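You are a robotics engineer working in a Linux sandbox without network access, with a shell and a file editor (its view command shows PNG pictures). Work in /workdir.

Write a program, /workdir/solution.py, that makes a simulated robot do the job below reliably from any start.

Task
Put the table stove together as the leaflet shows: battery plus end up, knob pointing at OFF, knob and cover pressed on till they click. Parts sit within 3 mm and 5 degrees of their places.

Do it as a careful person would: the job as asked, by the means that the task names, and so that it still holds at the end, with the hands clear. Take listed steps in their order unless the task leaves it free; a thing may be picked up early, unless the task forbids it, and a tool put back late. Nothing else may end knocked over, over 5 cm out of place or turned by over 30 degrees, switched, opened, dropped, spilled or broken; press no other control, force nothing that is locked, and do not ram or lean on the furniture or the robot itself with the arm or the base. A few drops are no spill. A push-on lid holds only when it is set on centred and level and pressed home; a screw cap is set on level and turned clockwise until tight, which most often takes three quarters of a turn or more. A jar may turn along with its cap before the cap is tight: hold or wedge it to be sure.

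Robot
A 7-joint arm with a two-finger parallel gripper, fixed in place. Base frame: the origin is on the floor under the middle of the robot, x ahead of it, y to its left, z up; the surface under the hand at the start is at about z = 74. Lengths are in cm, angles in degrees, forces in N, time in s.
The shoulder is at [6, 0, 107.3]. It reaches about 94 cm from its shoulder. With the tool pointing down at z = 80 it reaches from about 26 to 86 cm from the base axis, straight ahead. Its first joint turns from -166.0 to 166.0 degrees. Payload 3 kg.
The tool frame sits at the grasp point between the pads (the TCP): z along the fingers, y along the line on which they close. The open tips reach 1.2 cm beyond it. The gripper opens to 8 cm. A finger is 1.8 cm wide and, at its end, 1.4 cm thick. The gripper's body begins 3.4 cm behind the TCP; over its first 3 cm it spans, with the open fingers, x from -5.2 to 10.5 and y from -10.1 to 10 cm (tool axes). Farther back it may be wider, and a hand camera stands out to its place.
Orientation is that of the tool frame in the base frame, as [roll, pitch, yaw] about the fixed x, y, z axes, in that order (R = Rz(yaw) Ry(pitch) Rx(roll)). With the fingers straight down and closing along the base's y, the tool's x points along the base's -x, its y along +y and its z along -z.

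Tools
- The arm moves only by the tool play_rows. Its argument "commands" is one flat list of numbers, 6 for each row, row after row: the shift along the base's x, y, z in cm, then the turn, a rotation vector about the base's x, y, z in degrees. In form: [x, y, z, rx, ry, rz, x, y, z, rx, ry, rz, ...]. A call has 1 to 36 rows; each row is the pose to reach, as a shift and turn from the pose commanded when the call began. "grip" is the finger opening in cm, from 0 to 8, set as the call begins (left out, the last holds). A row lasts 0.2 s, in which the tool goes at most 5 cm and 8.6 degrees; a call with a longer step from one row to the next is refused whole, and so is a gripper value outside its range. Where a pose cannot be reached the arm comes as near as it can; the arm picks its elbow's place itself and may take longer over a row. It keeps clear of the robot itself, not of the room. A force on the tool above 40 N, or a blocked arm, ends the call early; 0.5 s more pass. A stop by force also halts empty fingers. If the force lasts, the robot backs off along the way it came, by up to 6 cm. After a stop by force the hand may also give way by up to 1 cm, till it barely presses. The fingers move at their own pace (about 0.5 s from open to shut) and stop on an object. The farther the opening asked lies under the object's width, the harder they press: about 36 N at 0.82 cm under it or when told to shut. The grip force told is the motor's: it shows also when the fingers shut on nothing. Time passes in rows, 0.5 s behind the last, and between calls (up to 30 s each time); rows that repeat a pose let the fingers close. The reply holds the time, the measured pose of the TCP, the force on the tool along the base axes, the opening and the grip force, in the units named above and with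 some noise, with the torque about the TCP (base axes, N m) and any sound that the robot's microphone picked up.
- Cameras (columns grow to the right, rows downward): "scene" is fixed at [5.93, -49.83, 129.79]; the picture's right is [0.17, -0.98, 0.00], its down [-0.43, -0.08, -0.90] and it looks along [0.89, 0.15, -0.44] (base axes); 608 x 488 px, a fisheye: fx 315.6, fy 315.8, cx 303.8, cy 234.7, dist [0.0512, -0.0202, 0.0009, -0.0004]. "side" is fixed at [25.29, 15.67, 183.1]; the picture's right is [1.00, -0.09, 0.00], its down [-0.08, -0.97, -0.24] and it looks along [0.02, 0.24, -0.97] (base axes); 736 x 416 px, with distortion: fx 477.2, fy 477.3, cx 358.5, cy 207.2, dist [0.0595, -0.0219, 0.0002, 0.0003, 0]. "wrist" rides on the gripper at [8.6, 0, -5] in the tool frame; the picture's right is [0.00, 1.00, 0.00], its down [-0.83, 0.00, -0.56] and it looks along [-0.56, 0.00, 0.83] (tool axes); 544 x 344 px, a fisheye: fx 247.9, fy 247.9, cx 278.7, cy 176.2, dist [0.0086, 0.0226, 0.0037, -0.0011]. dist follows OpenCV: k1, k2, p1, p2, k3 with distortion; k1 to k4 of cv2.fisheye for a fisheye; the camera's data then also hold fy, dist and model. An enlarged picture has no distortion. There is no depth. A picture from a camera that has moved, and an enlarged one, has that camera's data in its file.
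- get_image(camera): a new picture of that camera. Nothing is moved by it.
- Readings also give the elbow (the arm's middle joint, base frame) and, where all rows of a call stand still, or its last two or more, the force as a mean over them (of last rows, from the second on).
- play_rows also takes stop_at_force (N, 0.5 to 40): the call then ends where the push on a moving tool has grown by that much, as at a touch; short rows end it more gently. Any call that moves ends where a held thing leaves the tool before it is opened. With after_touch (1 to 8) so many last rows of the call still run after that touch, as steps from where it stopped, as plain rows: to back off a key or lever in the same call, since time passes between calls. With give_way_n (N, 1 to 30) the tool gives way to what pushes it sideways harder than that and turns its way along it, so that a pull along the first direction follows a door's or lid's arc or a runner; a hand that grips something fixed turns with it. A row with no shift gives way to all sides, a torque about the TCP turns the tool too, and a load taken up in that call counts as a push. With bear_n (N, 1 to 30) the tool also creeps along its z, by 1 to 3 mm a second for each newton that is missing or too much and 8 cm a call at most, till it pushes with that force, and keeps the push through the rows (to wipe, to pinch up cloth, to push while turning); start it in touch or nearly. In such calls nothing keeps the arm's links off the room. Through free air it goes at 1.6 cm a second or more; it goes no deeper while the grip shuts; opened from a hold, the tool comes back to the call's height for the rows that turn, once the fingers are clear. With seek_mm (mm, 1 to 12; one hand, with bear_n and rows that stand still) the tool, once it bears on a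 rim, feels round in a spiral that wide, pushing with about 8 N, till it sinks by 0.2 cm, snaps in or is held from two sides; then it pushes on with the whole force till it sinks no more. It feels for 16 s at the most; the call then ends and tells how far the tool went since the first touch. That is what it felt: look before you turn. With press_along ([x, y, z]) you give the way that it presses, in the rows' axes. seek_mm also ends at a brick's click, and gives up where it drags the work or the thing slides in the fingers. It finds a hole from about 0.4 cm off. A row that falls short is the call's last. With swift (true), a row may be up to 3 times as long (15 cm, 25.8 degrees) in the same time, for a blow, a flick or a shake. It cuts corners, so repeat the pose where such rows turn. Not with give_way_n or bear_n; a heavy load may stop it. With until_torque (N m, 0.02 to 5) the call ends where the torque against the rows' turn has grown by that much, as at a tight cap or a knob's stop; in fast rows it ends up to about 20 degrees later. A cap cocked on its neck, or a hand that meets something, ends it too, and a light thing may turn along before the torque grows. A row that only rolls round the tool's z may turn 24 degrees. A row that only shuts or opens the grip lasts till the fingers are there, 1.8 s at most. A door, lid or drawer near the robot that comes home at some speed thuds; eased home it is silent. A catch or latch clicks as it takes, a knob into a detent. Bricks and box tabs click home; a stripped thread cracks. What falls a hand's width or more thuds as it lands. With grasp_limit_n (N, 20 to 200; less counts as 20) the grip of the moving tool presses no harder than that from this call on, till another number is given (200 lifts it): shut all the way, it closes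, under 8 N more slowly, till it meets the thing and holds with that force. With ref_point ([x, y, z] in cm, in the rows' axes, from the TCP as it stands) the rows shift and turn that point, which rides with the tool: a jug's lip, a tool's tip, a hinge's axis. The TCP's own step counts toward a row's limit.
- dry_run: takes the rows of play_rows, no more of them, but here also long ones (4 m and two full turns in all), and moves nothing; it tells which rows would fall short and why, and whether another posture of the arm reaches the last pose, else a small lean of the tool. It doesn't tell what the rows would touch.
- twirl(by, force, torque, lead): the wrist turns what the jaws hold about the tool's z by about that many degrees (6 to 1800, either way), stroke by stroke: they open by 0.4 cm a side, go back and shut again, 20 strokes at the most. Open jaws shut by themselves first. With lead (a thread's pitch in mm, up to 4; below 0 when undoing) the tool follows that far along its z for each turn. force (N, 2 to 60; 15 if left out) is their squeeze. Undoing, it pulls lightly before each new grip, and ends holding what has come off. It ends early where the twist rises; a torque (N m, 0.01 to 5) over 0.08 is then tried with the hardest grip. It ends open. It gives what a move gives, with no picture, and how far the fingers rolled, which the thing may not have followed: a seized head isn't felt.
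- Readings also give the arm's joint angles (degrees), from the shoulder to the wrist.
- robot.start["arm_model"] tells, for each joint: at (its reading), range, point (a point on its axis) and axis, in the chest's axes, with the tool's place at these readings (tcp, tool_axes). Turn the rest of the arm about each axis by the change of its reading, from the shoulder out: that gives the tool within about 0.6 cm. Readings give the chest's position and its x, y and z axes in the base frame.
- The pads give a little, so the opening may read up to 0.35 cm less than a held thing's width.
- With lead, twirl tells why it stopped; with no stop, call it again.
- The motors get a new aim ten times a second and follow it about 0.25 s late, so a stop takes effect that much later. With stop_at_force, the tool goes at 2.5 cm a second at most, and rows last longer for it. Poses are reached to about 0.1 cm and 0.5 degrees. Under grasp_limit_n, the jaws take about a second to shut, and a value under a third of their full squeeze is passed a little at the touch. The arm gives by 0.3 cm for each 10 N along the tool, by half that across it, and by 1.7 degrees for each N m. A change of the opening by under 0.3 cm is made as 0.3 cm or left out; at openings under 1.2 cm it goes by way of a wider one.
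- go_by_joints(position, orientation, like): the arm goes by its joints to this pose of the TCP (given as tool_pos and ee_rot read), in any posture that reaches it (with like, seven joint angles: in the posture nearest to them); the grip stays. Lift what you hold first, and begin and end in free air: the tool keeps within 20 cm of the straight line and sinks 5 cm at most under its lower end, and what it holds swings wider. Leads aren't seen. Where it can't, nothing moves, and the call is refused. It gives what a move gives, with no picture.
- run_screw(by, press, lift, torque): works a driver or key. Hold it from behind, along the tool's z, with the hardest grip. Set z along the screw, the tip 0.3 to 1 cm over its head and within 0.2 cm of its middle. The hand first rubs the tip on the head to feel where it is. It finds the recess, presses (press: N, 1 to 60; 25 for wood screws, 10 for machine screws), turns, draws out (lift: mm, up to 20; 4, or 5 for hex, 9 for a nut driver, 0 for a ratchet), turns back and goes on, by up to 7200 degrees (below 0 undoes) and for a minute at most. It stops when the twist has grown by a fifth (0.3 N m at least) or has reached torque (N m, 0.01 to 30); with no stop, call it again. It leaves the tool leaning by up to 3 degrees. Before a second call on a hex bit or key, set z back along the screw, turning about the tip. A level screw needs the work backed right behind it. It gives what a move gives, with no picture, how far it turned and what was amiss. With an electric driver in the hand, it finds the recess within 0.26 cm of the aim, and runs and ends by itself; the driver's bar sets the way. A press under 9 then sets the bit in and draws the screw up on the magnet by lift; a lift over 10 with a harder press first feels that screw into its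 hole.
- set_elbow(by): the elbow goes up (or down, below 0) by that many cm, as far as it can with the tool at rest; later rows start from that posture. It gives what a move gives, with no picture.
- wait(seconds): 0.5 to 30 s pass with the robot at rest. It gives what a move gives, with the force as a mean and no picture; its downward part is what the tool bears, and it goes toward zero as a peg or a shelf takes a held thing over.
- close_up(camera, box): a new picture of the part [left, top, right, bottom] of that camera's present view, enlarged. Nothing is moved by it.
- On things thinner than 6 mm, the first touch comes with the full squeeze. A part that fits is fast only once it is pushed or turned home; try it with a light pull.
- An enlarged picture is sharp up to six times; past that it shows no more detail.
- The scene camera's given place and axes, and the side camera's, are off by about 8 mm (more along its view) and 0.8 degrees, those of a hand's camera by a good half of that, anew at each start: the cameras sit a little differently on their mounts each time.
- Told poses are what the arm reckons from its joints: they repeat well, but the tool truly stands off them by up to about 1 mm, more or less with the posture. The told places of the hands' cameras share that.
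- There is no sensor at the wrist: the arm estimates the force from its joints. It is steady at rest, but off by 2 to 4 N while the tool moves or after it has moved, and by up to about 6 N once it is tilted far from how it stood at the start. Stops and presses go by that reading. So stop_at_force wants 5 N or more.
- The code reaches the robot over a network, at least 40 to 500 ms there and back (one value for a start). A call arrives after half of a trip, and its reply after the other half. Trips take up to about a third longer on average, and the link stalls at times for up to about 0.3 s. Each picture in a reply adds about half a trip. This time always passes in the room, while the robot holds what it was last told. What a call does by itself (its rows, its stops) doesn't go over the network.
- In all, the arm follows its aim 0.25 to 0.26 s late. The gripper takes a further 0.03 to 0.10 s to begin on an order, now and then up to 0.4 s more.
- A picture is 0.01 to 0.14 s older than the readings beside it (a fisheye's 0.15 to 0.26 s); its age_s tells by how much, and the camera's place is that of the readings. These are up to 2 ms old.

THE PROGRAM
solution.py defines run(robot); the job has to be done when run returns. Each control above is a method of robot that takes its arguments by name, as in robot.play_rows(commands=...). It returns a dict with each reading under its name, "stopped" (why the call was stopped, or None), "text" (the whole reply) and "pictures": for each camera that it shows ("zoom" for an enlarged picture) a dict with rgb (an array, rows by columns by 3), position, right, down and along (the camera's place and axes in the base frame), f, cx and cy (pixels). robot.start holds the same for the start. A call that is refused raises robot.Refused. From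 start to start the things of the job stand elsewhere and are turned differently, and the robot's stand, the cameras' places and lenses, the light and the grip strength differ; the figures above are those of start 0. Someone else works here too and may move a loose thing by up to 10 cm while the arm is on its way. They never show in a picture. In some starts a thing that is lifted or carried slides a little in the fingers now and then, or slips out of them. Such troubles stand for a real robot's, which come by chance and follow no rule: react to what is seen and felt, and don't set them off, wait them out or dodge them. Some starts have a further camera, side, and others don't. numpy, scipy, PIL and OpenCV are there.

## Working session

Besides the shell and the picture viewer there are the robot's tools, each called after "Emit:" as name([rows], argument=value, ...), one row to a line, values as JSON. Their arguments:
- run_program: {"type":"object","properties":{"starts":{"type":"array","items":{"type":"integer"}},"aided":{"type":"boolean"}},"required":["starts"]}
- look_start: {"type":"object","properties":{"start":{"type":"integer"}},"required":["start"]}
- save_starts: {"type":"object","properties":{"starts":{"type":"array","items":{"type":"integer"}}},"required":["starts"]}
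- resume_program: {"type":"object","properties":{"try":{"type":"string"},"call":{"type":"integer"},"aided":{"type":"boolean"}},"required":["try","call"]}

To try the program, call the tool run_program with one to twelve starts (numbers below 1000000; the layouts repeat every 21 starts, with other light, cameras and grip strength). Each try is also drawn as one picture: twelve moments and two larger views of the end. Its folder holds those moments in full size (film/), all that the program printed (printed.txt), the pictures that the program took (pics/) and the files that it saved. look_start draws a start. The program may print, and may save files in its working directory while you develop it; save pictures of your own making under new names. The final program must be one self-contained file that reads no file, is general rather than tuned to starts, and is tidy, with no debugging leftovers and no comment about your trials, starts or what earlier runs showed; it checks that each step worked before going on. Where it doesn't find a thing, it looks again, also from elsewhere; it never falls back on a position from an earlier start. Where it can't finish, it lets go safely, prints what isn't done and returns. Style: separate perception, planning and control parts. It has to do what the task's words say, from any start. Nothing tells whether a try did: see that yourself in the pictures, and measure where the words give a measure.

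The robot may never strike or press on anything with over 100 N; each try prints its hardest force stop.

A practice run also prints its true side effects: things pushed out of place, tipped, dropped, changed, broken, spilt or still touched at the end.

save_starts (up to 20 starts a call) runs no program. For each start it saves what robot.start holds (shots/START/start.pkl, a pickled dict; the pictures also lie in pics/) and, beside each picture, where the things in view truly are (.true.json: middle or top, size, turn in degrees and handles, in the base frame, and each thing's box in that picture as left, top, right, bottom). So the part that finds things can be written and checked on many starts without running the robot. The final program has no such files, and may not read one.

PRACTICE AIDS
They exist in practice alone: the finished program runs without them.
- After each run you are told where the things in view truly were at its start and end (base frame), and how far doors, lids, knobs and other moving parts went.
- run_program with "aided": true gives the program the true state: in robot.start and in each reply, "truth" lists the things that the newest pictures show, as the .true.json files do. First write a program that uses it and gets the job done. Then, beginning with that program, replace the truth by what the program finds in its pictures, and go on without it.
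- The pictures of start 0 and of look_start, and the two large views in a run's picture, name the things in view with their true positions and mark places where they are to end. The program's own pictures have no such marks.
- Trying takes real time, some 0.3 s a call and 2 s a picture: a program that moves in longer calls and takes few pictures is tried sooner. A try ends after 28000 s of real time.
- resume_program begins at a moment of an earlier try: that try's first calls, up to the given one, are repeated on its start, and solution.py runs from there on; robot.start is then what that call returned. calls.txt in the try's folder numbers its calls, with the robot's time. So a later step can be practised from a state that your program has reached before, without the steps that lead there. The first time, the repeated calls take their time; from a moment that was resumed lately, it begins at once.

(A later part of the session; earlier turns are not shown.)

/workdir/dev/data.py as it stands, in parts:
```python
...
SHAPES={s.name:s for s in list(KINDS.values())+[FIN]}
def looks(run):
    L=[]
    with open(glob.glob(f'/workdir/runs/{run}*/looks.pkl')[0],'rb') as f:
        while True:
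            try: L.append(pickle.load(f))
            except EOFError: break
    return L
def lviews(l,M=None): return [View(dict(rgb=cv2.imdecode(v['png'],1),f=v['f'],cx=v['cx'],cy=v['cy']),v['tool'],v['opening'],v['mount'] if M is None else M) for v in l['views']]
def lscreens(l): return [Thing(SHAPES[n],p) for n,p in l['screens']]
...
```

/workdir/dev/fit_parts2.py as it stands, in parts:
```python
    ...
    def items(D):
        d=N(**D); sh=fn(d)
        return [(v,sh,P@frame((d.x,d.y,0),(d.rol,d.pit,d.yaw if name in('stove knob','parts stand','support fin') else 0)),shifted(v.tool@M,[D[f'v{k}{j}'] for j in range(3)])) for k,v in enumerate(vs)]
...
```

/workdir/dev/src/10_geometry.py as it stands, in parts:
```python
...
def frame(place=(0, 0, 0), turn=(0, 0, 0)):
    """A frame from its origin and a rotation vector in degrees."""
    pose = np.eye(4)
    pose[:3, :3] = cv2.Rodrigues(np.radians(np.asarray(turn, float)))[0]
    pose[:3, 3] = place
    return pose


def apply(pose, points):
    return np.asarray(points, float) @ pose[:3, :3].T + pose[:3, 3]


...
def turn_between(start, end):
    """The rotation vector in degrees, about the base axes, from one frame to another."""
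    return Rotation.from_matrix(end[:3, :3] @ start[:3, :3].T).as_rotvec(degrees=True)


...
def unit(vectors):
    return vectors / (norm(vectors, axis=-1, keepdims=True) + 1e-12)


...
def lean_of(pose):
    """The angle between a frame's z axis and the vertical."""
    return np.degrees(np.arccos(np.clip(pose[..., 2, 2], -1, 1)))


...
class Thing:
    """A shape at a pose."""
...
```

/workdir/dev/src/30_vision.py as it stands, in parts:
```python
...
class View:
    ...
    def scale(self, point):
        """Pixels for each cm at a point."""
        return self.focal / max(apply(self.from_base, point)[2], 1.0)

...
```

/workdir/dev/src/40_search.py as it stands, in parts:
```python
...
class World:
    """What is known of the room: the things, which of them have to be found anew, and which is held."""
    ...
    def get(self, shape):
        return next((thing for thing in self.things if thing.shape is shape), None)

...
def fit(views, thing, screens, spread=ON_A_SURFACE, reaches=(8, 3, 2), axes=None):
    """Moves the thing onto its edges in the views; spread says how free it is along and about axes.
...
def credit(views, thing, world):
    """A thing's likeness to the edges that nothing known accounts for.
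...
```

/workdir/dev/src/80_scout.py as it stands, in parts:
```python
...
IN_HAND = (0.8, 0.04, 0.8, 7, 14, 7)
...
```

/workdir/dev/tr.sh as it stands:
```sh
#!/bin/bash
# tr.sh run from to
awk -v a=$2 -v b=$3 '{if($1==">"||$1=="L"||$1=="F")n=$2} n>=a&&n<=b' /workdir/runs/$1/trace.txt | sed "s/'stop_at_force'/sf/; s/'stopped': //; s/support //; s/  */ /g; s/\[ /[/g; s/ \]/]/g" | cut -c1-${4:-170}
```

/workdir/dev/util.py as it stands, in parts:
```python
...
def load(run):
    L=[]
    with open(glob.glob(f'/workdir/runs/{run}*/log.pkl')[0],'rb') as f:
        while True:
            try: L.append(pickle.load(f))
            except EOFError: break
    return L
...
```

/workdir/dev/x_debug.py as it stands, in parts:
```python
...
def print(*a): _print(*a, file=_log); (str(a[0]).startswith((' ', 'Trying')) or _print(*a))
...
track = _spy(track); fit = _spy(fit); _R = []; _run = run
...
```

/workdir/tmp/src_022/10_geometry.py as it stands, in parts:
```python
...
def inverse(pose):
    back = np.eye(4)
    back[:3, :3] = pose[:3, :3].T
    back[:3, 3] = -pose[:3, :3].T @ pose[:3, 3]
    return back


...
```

View /workdir/start0/pics/000_scene.png

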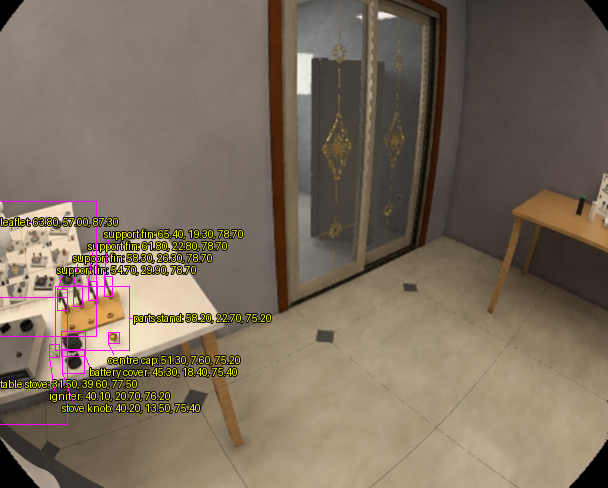

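```bash
cd /workdir/dev && ./tr.sh 031_start2 489 560 190; echo; ./tr.sh 031_start13 391 445 190
```

```text
 > 489 t=1058 n=15 [45.49 27.95 87.94] F [-0.4 2.3 -1.7] w 8.01 0.0 
 L 491 fit_base stove 0.78 [-0. -0.04 0.03] [0. 0. 0.] err [-0.11 -0. -0.05] yaw -45.0 tilt 0 0.1
 F 491 centre cap 1s 0.73 [44.2 32.5 80.1] 0; 0.68 [44.2 32.5 80.1] 0; 0.68 [44.2 32.5 80.1] 0; 0.68 [44.2 32.5 80.1] 0; {'name': 'centre cap', 'centre': [44.3, 32.5, 80.2], 'size': [2.4, 2.
 G centre cap cost 0.0 w 2.4 open 4.2 roll 40 pitch -0 (0.4s)
 > 492 t=1066 n=22 [44.21 32.44 89.64] F [0.4 1.3 -1.1] w 8.01 0.1 J [72 10 -31 137 10 35 34]
 > 493 t=1068 n=4 {'grip': 4.2} [44.21 32.44 89.64] F [0.4 1.3 -1.1] w 4.21 0.0 J [72 10 -31 137 10 35 34]
 L 497 look_at centre cap 0.81 [0.02 -0.01 -0.02] [-0. -0. -0.] err [-0.09 -0.02 -0.05] yaw 8.0 tilt 0 0.0
 > 498 t=1076 n=20 {sf: 8} [44.19 32.44 81.59] F [-0.2 1.4 0.] w 4.21 0.0 
 L 500 look_at centre cap 0.66 [0. 0. -0.] [0. -0. -0.] err [-0.09 -0.02 -0.05] yaw 8.0 tilt 0 0.0
 > 501 t=1079 n=4 {'grip': 0} [44.19 32.44 81.6] F [-0.3 1.4 -0.1] w 2.26 34.5 
 > 502 t=1081 n=7 [44.16 32.5 83.41] F [0. 1.5 -2.5] w 2.26 34.9 J [70 20 -27 136 20 28 26]
 L 504 look_in_hand centre cap 0.55 [-0.01 0. 0.] [0. -0.1 -0.] err [-0.12 0. -0.04] yaw 8.0 tilt 0 0.1
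 > 505 t=1089 n=15 {sf: 10} [34.6 39.6 88.33] F [0.9 -1.7 -2.7] w 2.26 34.9 
 L 511 fit_base stove 0.79 [0.04 -0.01 0.03] [0. 0. -0.] err [-0.11 -0.04 -0.08] yaw -45.0 tilt 0 0.1
 L 519 look_in_hand centre cap 0.51 [0. 0. 0.] [-0. 0.1 0.] err [-0.1 0.01 -0.02] yaw 83.0 tilt 0 0.3
 > 520 t=1100 n=7 {sf: 8} [34.54 39.56 86.99] F [0.4 0. -0.2] w 2.26 34.6 
 L 523 fit_base stove 0.76 [-0.01 -0.01 -0.02] [0. 0. 0.1] err [-0.1 -0.04 -0.05] yaw -45.0 tilt 0 0.1
 L 529 look_in_hand centre cap 0.56 [0.01 -0. -0.01] [0.1 -0.2 -0.] err [-0.07 -0.04 -0.05] yaw 83.0 tilt 0 0.2
 > 530 t=1108 n=5 {sf: 8} [34.54 39.56 86.99] F [0.4 0. -0.2] w 2.26 34.8 
 > 531 t=1111 n=19 {sf: 7} [34.6 39.61 85.97] F [-0.1 -2.9 -1.1] w 2.26 34.9 {'row 13: FORCE; LINE'}
 > 532 t=1113 n=12 {sf: 10} [34.61 39.57 85.77] F [0.5 1.3 -1.1] w 2.26 35.1 {'row 8: FORCE; LINE'}
 > 533 t=1115 n=10 {sf: 13} [34.63 39.61 85.75] F [-0.7 -0.4 2.2] w 2.26 35.6 {'row 6: FORCE; LINE'}
 > 534 t=1118 n=10 {sf: 16} [34.6 39.64 85.4] F [-1.1 -0.1 15.5] w 2.26 35.2 
Trying again: the centre cap did not find its seat.
 > 535 t=1120 n=7 [34.6 39.53 88.58] F [0. -0.9 -2.2] w 2.26 35.0 
 L 537 look_in_hand centre cap 0.49 [0. 0.01 -0.] [-0.2 0.3 -0.] err [-0.01 -0.06 -0.07] yaw 83.0 tilt 0 0.2
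 > 538 t=1124 n=9 {sf: 10} [34.6 39.55 88.29] F [-0.5 1.1 -0.4] w 2.26 35.3 
 L 544 fit_base stove 0.82 [0.01 -0.03 0.02] [0. -0. -0.] err [-0.07 -0.04 -0.07] yaw -45.0 tilt 0 0.1
 L 546 look_in_hand centre cap 0.57 [0.01 -0. -0.] [0. 0.1 0.] err [-0.01 -0.05 -0.06] yaw 113.0 tilt 1 0.4
 > 547 t=1131 n=7 {sf: 8} [34.6 39.54 86.95] F [0.5 0.5 -0.7] w 2.26 35.4 
 L 550 fit_base stove 0.80 [0. 0.03 -0.02] [0. -0. -0.] err [-0.1 -0.05 -0.05] yaw -45.0 tilt 0 0.1
 L 552 look_in_hand centre cap 0.61 [-0.01 -0. 0.] [0. -0.1 -0.] err [-0.01 -0.05 0.02] yaw 113.0 tilt 1 0.3
 > 553 t=1136 n=5 {sf: 8} [34.6 39.54 86.96] F [0.5 0.5 -0.7] w 2.26 35.7 
 > 554 t=1139 n=18 {sf: 7} [34.63 39.61 85.98] F [1.7 0.3 -0.8] w 2.26 35.0 {'row 12: FORCE; LINE'}
 > 555 t=1141 n=12 {sf: 10} [34.61 39.59 85.75] F [-0.3 0.6 -0.9] w 2.26 35.5 {'row 8: FORCE; LINE'}
 > 556 t=1144 n=10 {sf: 13} [34.65 39.6 85.43] F [1. 0.1 2.5] w 2.26 34.7 {'row 10: FORCE; LINE'}
 > 557 t=1145 n=2 [34.61 39.57 85.43] F [2.6 1.5 0.6] w 2.26 35.2 
 > 558 t=1146 n=4 {'grip': 3.26} [34.57 39.57 85.4] F [0.8 0.5 -1.4] w 3.28 0.0 
 > 559 t=1149 n=11 [34.6 39.54 93.37] F [0. 1.6 -3.9] w 3.28 0.1 

 > 391 t=928 n=21 [74.13 6.94 83.56] F [0. 1.4 -0.4] w 7.97 0.1 J [31 46 -32 93 43 52 72]
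 F 393 centre cap 1s 0.63 [74.2 7.8 75.] 59; 0.55 [74.2 7.8 75.] 59; 0.55 [74.2 7.8 75.] 59; 0.55 [74.2 7.8 75.] 59; {'name': 'centre cap', 'centre': [74.2, 7.8, 75.0], 'size': [2.4, 2.4, 2.
 G centre cap cost 0.4 w 2.4 open 4.2 roll 120 pitch -49 (5.5s)
 > 394 t=939 n=11 [73.72 6.51 83.84] F [0.2 -0.8 -2.9] w 7.97 0.1 
 > 395 t=940 n=4 {'grip': 4.2} [73.72 6.51 83.85] F [0.3 -0.7 -3.] w 4.18 0.1 
 L 399 look_at centre cap 0.65 [-0.02 -0.04 -0.03] [-0. -0. 0.] err [-0.01 -0. -0.01] yaw 77.0 tilt 59 59.0
 > 400 t=948 n=20 {sf: 8} [73.66 6.56 75.81] F [0.2 -1. -3.5] w 4.18 0.0 
 L 402 look_at centre cap 0.64 [0.04 0.01 0.03] [-0.1 -0. 0.] err [0.02 0.04 -0.] yaw 77.0 tilt 59 59.0
 > 403 t=952 n=4 {'grip': 0} [73.66 6.56 75.8] F [0.2 -1.4 -3.5] w 2.23 34.2 
 > 404 t=954 n=7 [73.64 6.52 77.57] F [0.2 -0.3 -3.2] w 2.23 34.5 
 L 406 look_in_hand centre cap 0.54 [0.04 0. -0.04] [-0.1 -0. 0.] err [0.01 -0.01 0.12] yaw 78.0 tilt 59 59.0
 > 407 t=968 n=22 {sf: 10} [57.45 26.57 81.54] F [-0.3 0.1 -0.5] w 2.23 34.1 
 > 408 t=980 n=22 {sf: 10} [40.61 47.43 88.41] F [0. 1. -1.2] w 2.23 33.7 
 > 409 t=983 n=6 {sf: 10} [38.3 50.34 88.59] F [1.2 0.5 -1.6] w 2.23 34.3 
 L 412 fit_base stove 0.75 [0.05 0.02 -0.03] [-0. 0. -0.] err [0. 0.02 0.05] yaw -45.0 tilt 0 0.1
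 L 414 look_in_hand centre cap 0.49 [0.01 -0. -0.03] [-0. -0.5 0.] err [-0.02 -0.06 0.14] yaw -99.0 tilt 0 0.7
 > 415 t=989 n=7 {sf: 8} [38.22 50.29 87.18] F [0.9 1.6 -1.] w 2.23 33.6 
 L 418 fit_base stove 0.72 [0.01 -0.01 0.03] [0. 0. -0.1] err [0.01 0.01 0.01] yaw -45.0 tilt 0 0.1
 L 420 look_in_hand centre cap 0.50 [0.11 0. -0.17] [0.1 -2.2 -0.] err [-0.06 -0.3 0.17] yaw -98.0 tilt 0 2.2
 > 421 t=995 n=5 {sf: 8} [38.33 50.54 86.97] F [0.3 0.9 -0.2] w 2.23 34.1 
 > 422 t=998 n=18 {sf: 7} [38.29 50.5 86.6] F [-0.3 0.9 0.6] w 2.23 34.2 {'row 7: FORCE; LINE'}
 > 423 t=1000 n=17 {sf: 10} [38.29 50.54 86.6] F [-0.7 1.3 0.8] w 2.23 34.2 {'row 6: FORCE; LINE'}
 > 424 t=1003 n=4 {'bear_n': 10, 'seek_mm': 3, 'press_along': [0, 0, -1]} [38.27 50.45 85.82] F [-0.4 0.1 0.1] w 2.23 33.7 {'row 4: it sank and bears again, or is held from two sides; the co
 > 425 t=1006 n=10 {sf: 13} [38.32 50.45 85.65] F [-1. 0. 0.8] w 2.23 33.8 {'row 8: FORCE; LINE'}
 > 426 t=1008 n=9 {sf: 16} [38.34 50.45 85.67] F [-1.3 0.1 1.1] w 2.23 34.4 {'row 9: FORCE; LINE'}
 > 427 t=1011 n=9 {sf: 21} [38.34 50.48 85.62] F [-2.6 -4.6 19.] w 2.23 34.1 
Trying again: the centre cap did not find its seat.
 > 428 t=1013 n=7 [38.29 50.46 88.53] F [0.5 1.5 -0.6] w 2.23 33.9 
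 L 436 look_in_hand centre cap 0.49 [0.02 0. -0.02] [0. 0.1 -0.] err [-0.01 -0.29 0.25] yaw -98.0 tilt 3 0.2
 > 437 t=1022 n=9 {sf: 10} [38.14 50.59 88.29] F [0.2 0.8 -1.] w 2.23 34.6 
 L 440 fit_base stove 0.80 [-0.02 -0.02 -0.02] [0. -0. 0.1] err [0.02 -0.07 0.04] yaw -45.0 tilt 0 0.1
 L 442 look_in_hand centre cap 0.56 [-0.01 0.01 0.02] [-0.1 0.2 0.] err [0.13 -0.26 0.2] yaw -68.0 tilt 3 0.2
 > 443 t=1029 n=7 {sf: 8} [38.15 50.54 86.99] F [0.9 1. -0.7] w 2.23 33.8 
```

```bash
cd /workdir/dev && ls /workdir/runs | tr '\n' ' '; cat > t_hand.py <<'E'
from data import *
import sys
np.set_printoptions(precision=2,suppress=True,linewidth=200)
runs=sorted(r.split('/')[-2] for r in glob.glob('/workdir/runs/0[23]*/looks.pkl'))
out=[]
for run in runs[int(sys.argv[1])::2]:
    for l in looks(run):
        if l.get('who')!='look_in_hand' or not l['truth'] or l['args'][0][0]>1: continue
        V=lviews(l); S=lscreens(l); sh=SHAPES[l['name']]; tool=l['args'][1]
        a=Thing(sh,l['before']); ra=fit(V,a,S,(.02,.02,.02,.3,.3,.3),(3,2),tool)
        b=Thing(sh,l['after']); rb=l['r']
        W=World(None,S); ca,cb=credit(V,a,W),credit(V,b,W)
        out.append((run,l['n'],l['name'],ra,rb,ca,cb,a.middle-l['truth']['centre'],b.middle-l['truth']['centre'],lean_of(a.pose),lean_of(b.pose),l['truth']['tilt'],norm(a.middle-b.middle),norm(turn_between(a.pose,b.pose))))
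pickle.dump(out,open(f'/workdir/tmp/hand{sys.argv[1]}.pkl','wb'))
E
export OMP_NUM_THREADS=1; (python t_hand.py 0 & python t_hand.py 1; wait) 2>&1 | tail; cat > t_hand2.py <<'E'
import pickle,numpy as np
np.set_printoptions(precision=2,suppress=True,linewidth=200)
O=sum((pickle.load(open(f'/workdir/tmp/hand{i}.pkl','rb')) for i in (0,1)),[])
print(len(O))
for o in sorted(O,key=lambda o:o[4]-o[3]):
    if o[12]>.1 or o[13]>1.5: print(o[0],o[1],o[2][-6:],'tight %.2f free %.2f cr %.2f %.2f'%o[3:7],'err %.2f %.2f'%(np.linalg.norm(o[7]),np.linalg.norm(o[8])),'lean %.1f %.1f %d'%o[9:12],'d %.2f %.1f'%o[12:])
E
python t_hand2.py
```

```text
003_start1 004_start0 005_start0 006_start0 007_start0 008_start0 009_start1 010_start0 011_start22 011_start23 011_start24 011_start25 011_start26 011_start27 011_start28 011_start29 011_start30 011_start31 012_start32 012_start33 012_start34 012_start35 012_start36 012_start37 012_start38 012_start39 012_start40 012_start41 013_start0 014_start0 015_start0 016_start0 016_start2 017_start2 018_start2 019_start2 020_start2 021_start0 021_start1 021_start19 021_start2 021_start3 021_start5 022_start0 022_start1 022_start19 022_start3 022_start5 023_start1 023_start4 023_start6 023_start7 023_start8 023_start9 024_start10 024_start11 024_start12 024_start13 024_start14 024_start15 024_start17 024_start18 025_start14 026_start18 027_start18 028_start15 029_start15 030_start15 031_start12 031_start13 031_start2 031_start20 1040
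023_start9 744 knob tight 0.64 free 0.47 cr 0.62 0.62 err 0.04 0.03 lean 0.4 0.1 0 d 0.06 1.7
023_start1 513 knob tight 0.65 free 0.49 cr 0.61 0.73 err 0.08 0.10 lean 0.5 0.7 1 d 0.02 3.9
022_start0 555 rt fin tight 0.85 free 0.71 cr 0.81 0.81 err 1.03 1.29 lean 8.0 11.3 11 d 0.28 3.2
023_start7 313 rt fin tight 0.77 free 0.67 cr 0.74 0.74 err 0.34 0.13 lean 0.1 2.2 4 d 0.21 2.3
023_start8 492 rt fin tight 0.88 free 0.77 cr 0.83 0.82 err 0.18 0.28 lean 0.0 0.1 0 d 0.10 1.6
023_start8 480 rt fin tight 0.92 free 0.83 cr 0.92 0.93 err 0.09 0.20 lean 90.0 90.9 90 d 0.13 2.6
023_start7 340 rt fin tight 0.79 free 0.70 cr 0.29 0.18 err 0.08 0.29 lean 0.3 4.2 0 d 0.23 3.9
023_start7 319 rt fin tight 0.75 free 0.67 cr 0.72 0.73 err 0.20 0.18 lean 0.1 2.3 2 d 0.10 2.5
023_start9 430 re cap tight 0.66 free 0.61 cr 0.47 0.62 err 0.18 0.27 lean 0.3 3.0 0 d 0.10 3.3
023_start9 391 re cap tight 0.70 free 0.65 cr 0.58 0.61 err 0.16 0.20 lean 0.2 1.6 0 d 0.05 1.6
023_start7 306 rt fin tight 0.72 free 0.69 cr 0.18 0.22 err 0.06 0.29 lean 0.2 3.9 0 d 0.25 3.8
022_start5 102  probe tight 0.71 free 0.69 cr 0.71 0.69 err 0.15 0.15 lean 0.0 1.7 0 d 0.00 1.7
021_start2 115  probe tight 0.70 free 0.67 cr 0.70 0.67 err 0.30 0.18 lean 0.1 0.5 1 d 0.13 0.6
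024_start17 270 re cap tight 0.52 free 0.50 cr 0.47 0.46 err 0.16 0.30 lean 0.5 1.5 0 d 0.19 1.2
021_start3 97  probe tight 0.63 free 0.62 cr 0.60 0.60 err 0.10 0.05 lean 0.1 1.8 1 d 0.06 1.6
031_start13 420 re cap tight 0.51 free 0.50 cr 0.46 0.44 err 0.12 0.35 lean 0.1 2.2 0 d 0.24 2.1
023_start6 372 rt fin tight 0.62 free 0.61 cr 0.18 0.18 err 0.20 0.19 lean 0.2 0.4 0 d 0.11 0.6
022_start5 115  probe tight 0.57 free 0.56 cr 0.53 0.54 err 0.14 0.08 lean 0.2 1.9 3 d 0.06 1.8
023_start8 108  probe tight 0.62 free 0.61 cr 0.58 0.58 err 0.27 0.03 lean 0.3 2.2 2 d 0.28 2.2
031_start13 128 gniter tight 0.42 free 0.42 cr 0.10 0.14 err 0.03 0.10 lean 89.9 89.9 90 d 0.11 0.5
024_start14 231 re cap tight 0.57 free 0.58 cr 0.50 0.50 err 0.10 0.15 lean 0.2 0.4 0 d 0.10 0.5
022_start0 381 re cap tight 0.69 free 0.69 cr 0.62 0.60 err 0.08 0.28 lean 0.6 1.5 0 d 0.21 0.9
024_start18 102  probe tight 0.65 free 0.66 cr 0.59 0.60 err 0.40 0.24 lean 0.3 1.1 3 d 0.16 1.0
031_start13 895 rt fin tight 0.66 free 0.67 cr 0.65 0.23 err 0.90 0.82 lean 0.5 2.3 14 d 0.18 2.1
024_start11 338 rt fin tight 0.61 free 0.62 cr 0.16 0.16 err 0.04 0.13 lean 0.1 1.3 0 d 0.09 1.9
031_start12 922 attery tight 0.76 free 0.77 cr 0.77 0.78 err 0.09 0.11 lean 0.3 0.5 1 d 0.11 0.3
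024_start17 381 rt fin tight 0.72 free 0.73 cr 0.69 0.70 err 0.19 0.19 lean 0.2 1.9 1 d 0.06 1.9
021_start5 91  probe tight 0.69 free 0.70 cr 0.68 0.70 err 0.12 0.16 lean 0.1 2.5 0 d 0.07 2.5
021_start19 85  probe tight 0.73 free 0.75 cr 0.73 0.75 err 0.17 0.07 lean 0.1 0.1 0 d 0.11 0.1
021_start1 85  probe tight 0.73 free 0.75 cr 0.73 0.75 err 0.17 0.07 lean 0.1 0.1 0 d 0.11 0.1
022_start19 316 rt fin tight 0.67 free 0.69 cr 0.38 0.49 err 0.16 0.21 lean 0.2 0.4 0 d 0.08 3.9
024_start14 279 re cap tight 0.58 free 0.61 cr 0.54 0.57 err 0.15 0.34 lean 0.1 1.0 0 d 0.21 0.9
024_start17 115  probe tight 0.47 free 0.50 cr 0.47 0.49 err 0.16 0.15 lean 0.1 0.4 0 d 0.12 0.4
031_start12 374 re cap tight 0.66 free 0.69 cr 0.30 0.07 err 0.07 0.55 lean 0.3 8.1 0 d 0.60 8.1
024_start18 96  probe tight 0.63 free 0.66 cr 0.60 0.62 err 0.08 0.37 lean 0.1 2.6 0 d 0.34 2.7
024_start18 224 re cap tight 0.64 free 0.67 cr 0.64 0.67 err 0.12 0.12 lean 0.3 0.2 0 d 0.10 0.2
022_start19 393 rt fin tight 0.65 free 0.69 cr 0.63 0.56 err 0.08 0.07 lean 0.3 1.7 0 d 0.05 1.6
031_start13 141 gniter tight 0.62 free 0.66 cr 0.36 0.35 err 0.12 0.13 lean 0.1 2.2 0 d 0.12 2.1
023_start9 396 re cap tight 0.61 free 0.65 cr 0.08 0.09 err 0.19 0.15 lean 0.4 1.3 1 d 0.05 1.6
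024_start10 243 re cap tight 0.55 free 0.59 cr 0.56 0.60 err 0.17 0.15 lean 0.4 0.1 0 d 0.11 0.3
024_start17 258 re cap tight 0.52 free 0.56 cr 0.52 0.55 err 0.12 0.20 lean 0.4 0.3 0 d 0.14 0.5
023_start6 483 rt fin tight 0.70 free 0.75 cr 0.41 0.48 err 0.16 0.13 lean 0.1 2.1 1 d 0.12 2.1
023_start8 102  probe tight 0.64 free 0.68 cr 0.61 0.65 err 0.08 0.27 lean 0.2 2.5 0 d 0.22 2.3
023_start6 114  probe tight 0.68 free 0.73 cr 0.66 0.71 err 0.13 0.26 lean 0.3 1.3 1 d 0.24 1.6
031_start12 404 re cap tight 0.62 free 0.68 cr 0.39 0.48 err 0.22 0.46 lean 0.2 1.3 17 d 0.66 1.2
023_start6 541 rt fin tight 0.70 free 0.76 cr 0.70 0.75 err 0.37 0.45 lean 4.5 3.2 6 d 0.14 1.8
024_start15 227 re cap tight 0.61 free 0.67 cr 0.61 0.67 err 0.08 0.13 lean 0.2 0.2 0 d 0.13 0.4
023_start7 347 rt fin tight 0.52 free 0.59 cr 0.49 0.49 err 0.31 0.07 lean 0.2 3.2 4 d 0.27 3.3
021_start3 51 gniter tight 0.60 free 0.67 cr 0.39 0.44 err 0.09 0.09 lean 0.2 2.2 0 d 0.02 2.2
023_start6 547 rt fin tight 0.77 free 0.84 cr 0.77 0.82 err 0.48 0.39 lean 1.0 6.8 3 d 0.09 6.8
023_start4 49 gniter tight 0.57 free 0.64 cr 0.56 0.63 err 0.09 0.08 lean 0.1 0.5 0 d 0.11 0.6
031_start13 888 rt fin tight 0.71 free 0.79 cr 0.71 0.74 err 0.12 0.87 lean 90.0 76.3 90 d 0.85 13.7
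022_start19 358 rt fin tight 0.61 free 0.69 cr 0.60 0.65 err 0.18 0.14 lean 0.3 0.6 0 d 0.05 1.9
021_start2 109  probe tight 0.47 free 0.56 cr 0.48 0.57 err 0.12 0.28 lean 0.3 1.1 0 d 0.27 1.3
022_start5 442 rt fin tight 0.53 free 0.62 cr 0.53 0.60 err 0.16 0.07 lean 0.3 0.2 0 d 0.09 1.5
022_start1 323 rt fin tight 0.57 free 0.65 cr 0.56 0.76 err 0.13 0.11 lean 0.0 0.7 0 d 0.22 4.6
022_start19 235 re cap tight 0.62 free 0.71 cr 0.59 0.66 err 0.15 0.22 lean 0.3 0.1 0 d 0.14 0.4
021_start2 68 gniter tight 0.51 free 0.60 cr 0.52 0.60 err 0.13 0.11 lean 0.2 0.3 0 d 0.12 0.5
022_start19 364 rt fin tight 0.57 free 0.67 cr 0.55 0.62 err 0.18 0.11 lean 0.5 0.5 0 d 0.09 3.0
024_start14 225 re cap tight 0.52 free 0.63 cr 0.53 0.63 err 0.19 0.17 lean 0.4 0.2 0 d 0.18 0.5
023_start9 583 rt fin tight 0.45 free 0.56 cr 0.22 0.37 err 0.13 0.04 lean 0.1 0.2 0 d 0.11 4.6
022_start19 399 rt fin tight 0.53 free 0.64 cr 0.52 0.57 err 0.13 0.11 lean 0.2 1.6 1 d 0.05 1.8
024_start14 51 gniter tight 0.54 free 0.66 cr 0.43 0.51 err 0.26 0.17 lean 0.0 1.0 0 d 0.12 1.0
022_start0 552 rt fin tight 0.57 free 0.68 cr 0.46 0.77 err 0.71 1.12 lean 9.2 7.9 11 d 0.45 1.3
022_start5 455 rt fin tight 0.54 free 0.66 cr 0.54 0.72 err 0.14 0.11 lean 0.5 1.3 1 d 0.12 2.5
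023_start8 301 rt fin tight 0.61 free 0.73 cr 0.15 0.18 err 0.05 0.08 lean 0.2 0.6 0 d 0.05 1.8
031_start20 353 rt fin tight 0.65 free 0.77 cr 0.47 0.54 err 0.11 0.13 lean 0.1 0.3 0 d 0.12 0.8
031_start2 353 rt fin tight 0.65 free 0.77 cr 0.47 0.54 err 0.11 0.13 lean 0.1 0.3 0 d 0.12 0.8
023_start6 244 re cap tight 0.54 free 0.67 cr 0.53 0.66 err 0.19 0.17 lean 0.4 0.2 0 d 0.18 0.4
024_start10 176 ip pan tight 0.72 free 0.85 cr 0.71 0.85 err 0.27 0.12 lean 0.4 0.6 1 d 0.18 0.7
024_start17 487 attery tight 0.49 free 0.62 cr 0.49 0.61 err 0.18 0.19 lean 0.2 0.3 0 d 0.12 0.4
031_start20 433 rt fin tight 0.72 free 0.85 cr 0.72 0.82 err 0.14 0.52 lean 90.3 93.0 90 d 0.52 2.7
031_start2 433 rt fin tight 0.72 free 0.85 cr 0.72 0.82 err 0.14 0.52 lean 90.3 93.0 90 d 0.52 2.7
023_start6 342 rt fin tight 0.51 free 0.64 cr 0.51 0.53 err 0.31 0.16 lean 0.1 1.2 2 d 0.16 2.4
023_start7 385 rt fin tight 0.59 free 0.72 cr 0.56 0.66 err 1.30 0.48 lean 5.0 9.2 5 d 1.25 9.4
031_start12 389 re cap tight 0.54 free 0.68 cr 0.12 0.24 err 1.30 0.35 lean 0.3 4.8 10 d 0.97 4.5
023_start6 414 rt fin tight 0.56 free 0.70 cr 0.56 0.76 err 0.13 0.18 lean 0.3 1.3 3 d 0.06 2.9
024_start14 537 knob tight 0.02 free 0.18 cr 0.02 0.16 err 2.28 2.78 lean 0.1 5.5 48 d 0.75 5.7
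023_start7 353 rt fin tight 0.49 free 0.65 cr 0.46 0.69 err 0.03 0.13 lean 0.5 1.1 1 d 0.12 2.2
031_start13 1096 rt fin tight 0.63 free 0.80 cr 0.52 0.71 err 0.05 0.09 lean 0.2 0.3 0 d 0.13 0.5
024_start14 532 knob tight 0.04 free 0.22 cr 0.04 0.19 err 2.23 1.33 lean 0.3 9.3 48 d 0.91 9.8
023_start6 475 rt fin tight 0.60 free 0.77 cr 0.59 0.79 err 0.17 0.29 lean 82.5 88.4 90 d 0.28 6.0
029_start15 332 rt fin tight 0.59 free 0.77 cr 0.37 0.46 err 0.17 0.19 lean 12.6 13.5 13 d 0.07 1.6
031_start13 498 rt fin tight 0.60 free 0.80 cr 0.36 0.51 err 0.10 0.12 lean 0.5 0.5 0 d 0.22 0.9
023_start7 153 ip pan tight 0.62 free 0.84 cr 0.62 0.84 err 0.16 0.04 lean 0.8 1.4 1 d 0.14 0.7
023_start8 345 rt fin tight 0.41 free 0.63 cr 0.41 0.59 err 0.14 0.19 lean 0.1 6.4 7 d 0.33 6.4
031_start12 377 re cap tight 0.18 free 0.41 cr 0.05 0.26 err 0.59 0.72 lean 8.0 8.7 0 d 1.02 0.8
023_start6 323 rt fin tight 0.41 free 0.67 cr 0.17 0.18 err 0.99 0.30 lean 0.2 2.0 1 d 0.76 3.2
031_start12 383 re cap tight 0.26 free 0.53 cr 0.21 0.37 err 0.77 1.34 lean 0.2 4.0 9 d 0.78 3.9
031_start12 398 re cap tight 0.39 free 0.66 cr 0.19 0.24 err 0.41 0.19 lean 0.3 0.4 17 d 0.22 0.2
023_start8 323 rt fin tight 0.36 free 0.64 cr 0.36 0.59 err 0.27 0.17 lean 0.6 7.3 8 d 0.43 7.1
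023_start6 611 attery tight 0.44 free 0.73 cr 0.44 0.72 err 0.28 0.15 lean 1.6 1.7 2 d 0.15 0.3
023_start9 189 ip pan tight 0.47 free 0.77 cr 0.47 0.79 err 0.39 0.17 lean 0.7 0.4 0 d 0.33 0.4
031_start13 228 ip pan tight 0.45 free 0.75 cr 0.45 0.74 err 0.35 0.10 lean 0.6 1.0 1 d 0.26 0.5
021_start19 155 ip pan tight 0.55 free 0.86 cr 0.55 0.87 err 0.32 0.13 lean 0.6 1.6 2 d 0.30 1.3
021_start1 155 ip pan tight 0.55 free 0.86 cr 0.55 0.87 err 0.32 0.13 lean 0.6 1.6 2 d 0.30 1.3
024_start10 182 ip pan tight 0.48 free 0.79 cr 0.47 0.77 err 0.15 0.07 lean 0.5 1.6 2 d 0.10 1.2
024_start17 369 rt fin tight 0.47 free 0.80 cr 0.45 0.69 err 0.67 0.25 lean 0.5 0.7 1 d 0.43 0.7
021_start5 165 ip pan tight 0.49 free 0.83 cr 0.49 0.83 err 0.14 0.05 lean 0.5 1.4 2 d 0.18 1.0
031_start12 223 ip pan tight 0.53 free 0.87 cr 0.52 0.86 err 0.23 0.08 lean 0.3 1.3 1 d 0.17 1.0
023_start6 407 rt fin tight 0.36 free 0.71 cr 0.05 0.16 err 0.96 0.20 lean 0.4 3.0 2 d 0.86 3.7
022_start1 161 ip pan tight 0.46 free 0.81 cr 0.45 0.80 err 0.27 0.10 lean 0.6 1.6 2 d 0.17 1.1
031_start13 849 rt fin tight 0.50 free 0.85 cr 0.34 0.68 err 0.31 0.07 lean 98.5 93.6 93 d 0.34 5.0
022_start5 169 ip pan tight 0.44 free 0.80 cr 0.44 0.80 err 0.27 0.11 lean 0.4 1.4 2 d 0.19 1.2
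022_start19 167 ip pan tight 0.48 free 0.86 cr 0.48 0.87 err 0.34 0.16 lean 0.6 2.1 2 d 0.32 1.8
023_start8 163 ip pan tight 0.45 free 0.85 cr 0.45 0.84 err 0.36 0.08 lean 0.3 1.2 1 d 0.32 1.0
024_start10 513 knob tight 0.28 free 0.69 cr 0.28 0.69 err 0.15 0.10 lean 0.1 0.4 1 d 0.09 3.5
024_start15 156 ip pan tight 0.43 free 0.84 cr 0.43 0.83 err 0.42 0.09 lean 0.4 1.3 1 d 0.34 0.9
031_start13 901 rt fin tight 0.25 free 0.67 cr 0.25 0.66 err 0.80 0.94 lean 0.3 2.0 12 d 0.14 1.8
023_start1 150 ip pan tight 0.39 free 0.81 cr 0.38 0.80 err 0.25 0.10 lean 0.4 1.4 2 d 0.16 1.2
023_start8 387 rt fin tight 0.22 free 0.66 cr 0.22 0.57 err 0.24 0.44 lean 0.4 6.7 6 d 0.38 6.5
022_start0 511 rt fin tight 0.17 free 0.64 cr 0.17 0.77 err 0.94 1.04 lean 0.0 0.0 2 d 0.49 6.0
024_start11 158 ip pan tight 0.34 free 0.83 cr 0.34 0.83 err 0.37 0.13 lean 0.6 2.3 2 d 0.27 1.7
022_start3 99  probe tight 0.21 free 0.72 cr 0.20 0.66 err 0.22 0.06 lean 0.0 0.3 0 d 0.28 0.3
021_start2 177 ip pan tight 0.30 free 0.81 cr 0.29 0.82 err 0.16 0.13 lean 0.6 2.5 2 d 0.24 1.9
023_start8 366 rt fin tight 0.14 free 0.66 cr 0.13 0.56 err 0.58 0.41 lean 0.0 3.3 4 d 0.19 3.3
023_start4 187 ip pan tight 0.23 free 0.76 cr 0.24 0.75 err 0.33 0.11 lean 0.4 2.4 3 d 0.27 2.1
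031_start13 593 rt fin tight 0.17 free 0.70 cr 0.16 0.64 err 0.27 0.14 lean 90.0 90.3 90 d 0.30 1.8
024_start14 154 ip pan tight 0.27 free 0.80 cr 0.27 0.81 err 0.32 0.12 lean 0.6 2.6 3 d 0.23 2.0
023_start6 498 rt fin tight 0.20 free 0.75 cr 0.04 0.67 err 0.16 0.09 lean 0.2 3.8 3 d 0.16 3.6
022_start0 153 ip pan tight 0.30 free 0.86 cr 0.30 0.86 err 0.25 0.16 lean 0.6 2.5 3 d 0.21 2.0
023_start8 236 re cap tight 0.06 free 0.64 cr 0.06 0.56 err 0.23 0.11 lean 0.1 0.9 1 d 0.13 1.0
024_start18 157 ip pan tight 0.33 free 0.92 cr 0.34 0.93 err 0.30 0.08 lean 0.4 2.2 2 d 0.22 1.9
024_start17 188 ip pan tight 0.17 free 0.76 cr 0.16 0.72 err 0.40 0.16 lean 0.4 0.8 1 d 0.25 0.6
021_start3 313 ip pan tight 0.15 free 0.76 cr 0.13 0.73 err 0.76 0.23 lean 0.2 3.4 3 d 0.76 3.4
024_start17 182 ip pan tight 0.09 free 0.75 cr 0.09 0.75 err 0.51 0.22 lean 0.2 2.6 3 d 0.31 2.4
031_start20 393 rt fin tight 0.11 free 0.78 cr 0.04 0.42 err 0.58 0.11 lean 90.0 87.6 87 d 0.56 4.9
031_start2 393 rt fin tight 0.11 free 0.78 cr 0.04 0.42 err 0.58 0.11 lean 90.0 87.6 87 d 0.56 4.9
023_start8 442 rt fin tight 0.08 free 0.76 cr 0.04 0.62 err 0.20 0.14 lean 91.8 92.3 93 d 0.18 15.2
021_start3 192 ip pan tight 0.13 free 0.82 cr 0.13 0.82 err 0.53 0.19 lean 20.4 19.2 19 d 0.51 1.4
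023_start6 217 e ring tight 0.10 free 0.82 cr 0.10 0.71 err 0.45 0.20 lean 0.3 0.3 0 d 0.28 0.2
022_start3 161 ip pan tight 0.14 free 0.86 cr 0.14 0.86 err 0.31 0.12 lean 0.5 2.8 3 d 0.35 2.3
031_start12 255 ip pan tight 0.11 free 0.83 cr 0.11 0.83 err 0.34 0.12 lean 23.7 24.2 24 d 0.35 2.2
021_start3 154 ip pan tight 0.14 free 0.86 cr 0.14 0.86 err 0.31 0.13 lean 0.3 2.3 3 d 0.35 2.4
031_start20 173 ip pan tight 0.10 free 0.82 cr 0.10 0.83 err 0.47 0.19 lean 0.3 2.1 2 d 0.41 1.8
031_start2 173 ip pan tight 0.10 free 0.82 cr 0.10 0.83 err 0.47 0.19 lean 0.3 2.1 2 d 0.41 1.8
```

```bash
cd /workdir/dev && cat > t_hand.py <<'E'
from data import *
import sys
runs=sorted(r.split('/')[-2] for r in glob.glob('/workdir/runs/0[23]*/looks.pkl'))
runs=[r for r in runs if r>='023']
def rd(run):
    L=[]
    with open(f'/workdir/runs/{run}/looks.pkl','rb') as f:
        while True:
            try: L.append(pickle.load(f))
            except EOFError: return L
def semi(V,t,S,tool,spread,g):
    a=replace(t); ray=unit(apply(inverse(tool),t.middle)-apply(inverse(tool),V[0].eye))
    axes=tool@frame(turn=Y*np.degrees(np.arctan2(ray[0],ray[2])))
    ra=fit(V,a,S,spread,(int(.1*V[0].scale(t.middle))+3,4,2),axes)
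    rb=track(V,t,S,IN_HAND,tool)
    if rb<ra+g: t.pose=a.pose
M={'cur':lambda V,t,S,T:track(V,t,S,IN_HAND,T),
   's.06':lambda V,t,S,T:semi(V,t,S,T,(.1,.012,.004,1,.3,1),.06),
   's.12':lambda V,t,S,T:semi(V,t,S,T,(.1,.012,.004,1,.3,1),.12),
   't.12':lambda V,t,S,T:semi(V,t,S,T,(.012,.012,.012,.3,.3,.3),.12),
   }
out=[]
for run in runs[int(sys.argv[1])::2]:
    last=None
    for l in rd(run):
        if l.get('who')!='look_in_hand' or not l['truth']: continue
        if l['args'][0][0]>1 or l['r']<.4: last=None; continue
        V=lviews(l); S=lscreens(l); sh=SHAPES[l['name']]; tool=l['args'][1]; rel=inverse(tool)@l['before']
        if last is None or abs(rel-last).max()>1e-3: est={k:rel for k in M}
        last=inverse(tool)@l['after']; row={}
        for k,m in M.items():
            t=Thing(sh,tool@est[k]); m(V,t,S,tool); est[k]=inverse(tool)@t.pose; row[k]=(*(t.middle-l['truth']['centre']),lean_of(t.pose)-l['truth']['tilt'])
        out.append((run,l['n'],l['name'],row))
pickle.dump(out,open(f'/workdir/tmp/hand{sys.argv[1]}.pkl','wb'))
E
export OMP_NUM_THREADS=1; (python t_hand.py 0 & python t_hand.py 1; wait) 2>&1 | tail; cat > t_hand2.py <<'E'
import pickle,numpy as np
O=sum((pickle.load(open(f'/workdir/tmp/hand{i}.pkl','rb')) for i in (0,1)),[])
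for name in sorted({o[2] for o in O}):
    s=f'{name:14s} {sum(o[2]==name for o in O):3d}'
    for k in O[0][3]:
        E=np.array([o[3][k] for o in O if o[2]==name]); e=np.linalg.norm(E[:,:3],axis=1)
        s+=f' | {k} {np.minimum(e,.5).mean():.3f} {(e>.25).sum():2d} {(abs(E[:,3])>1.7).sum():2d}'
    print(s)
E
python t_hand2.py
```

```text
battery         37 | cur 0.108  0  0 | s.06 0.109  0  0 | s.12 0.109  0  0 | t.12 0.108  0  0
battery cover   37 | cur 0.088  0  0 | s.06 0.087  0  0 | s.12 0.087  0  0 | t.12 0.088  0  0
burner head     49 | cur 0.101  0  0 | s.06 0.101  0  0 | s.12 0.101  0  0 | t.12 0.101  0  0
centre cap      97 | cur 0.166 19 18 | s.06 0.149 14 14 | s.12 0.147 14 14 | t.12 0.146 14 14
drip pan        49 | cur 0.116  0  0 | s.06 0.118  0  0 | s.12 0.118  0  0 | t.12 0.117  0  0
flame probe     50 | cur 0.121  4  3 | s.06 0.117  2  1 | s.12 0.112  1  0 | t.12 0.111  1  0
flame ring      50 | cur 0.103  0  0 | s.06 0.102  0  0 | s.12 0.102  0  0 | t.12 0.102  0  0
igniter         51 | cur 0.108  1  1 | s.06 0.102  0  0 | s.12 0.102  0  0 | t.12 0.102  0  0
knob            60 | cur 0.100  0  0 | s.06 0.096  0  0 | s.12 0.096  0  0 | t.12 0.097  0  0
support fin    225 | cur 0.176 27 15 | s.06 0.160 27 16 | s.12 0.152 24 12 | t.12 0.158 25 13
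```

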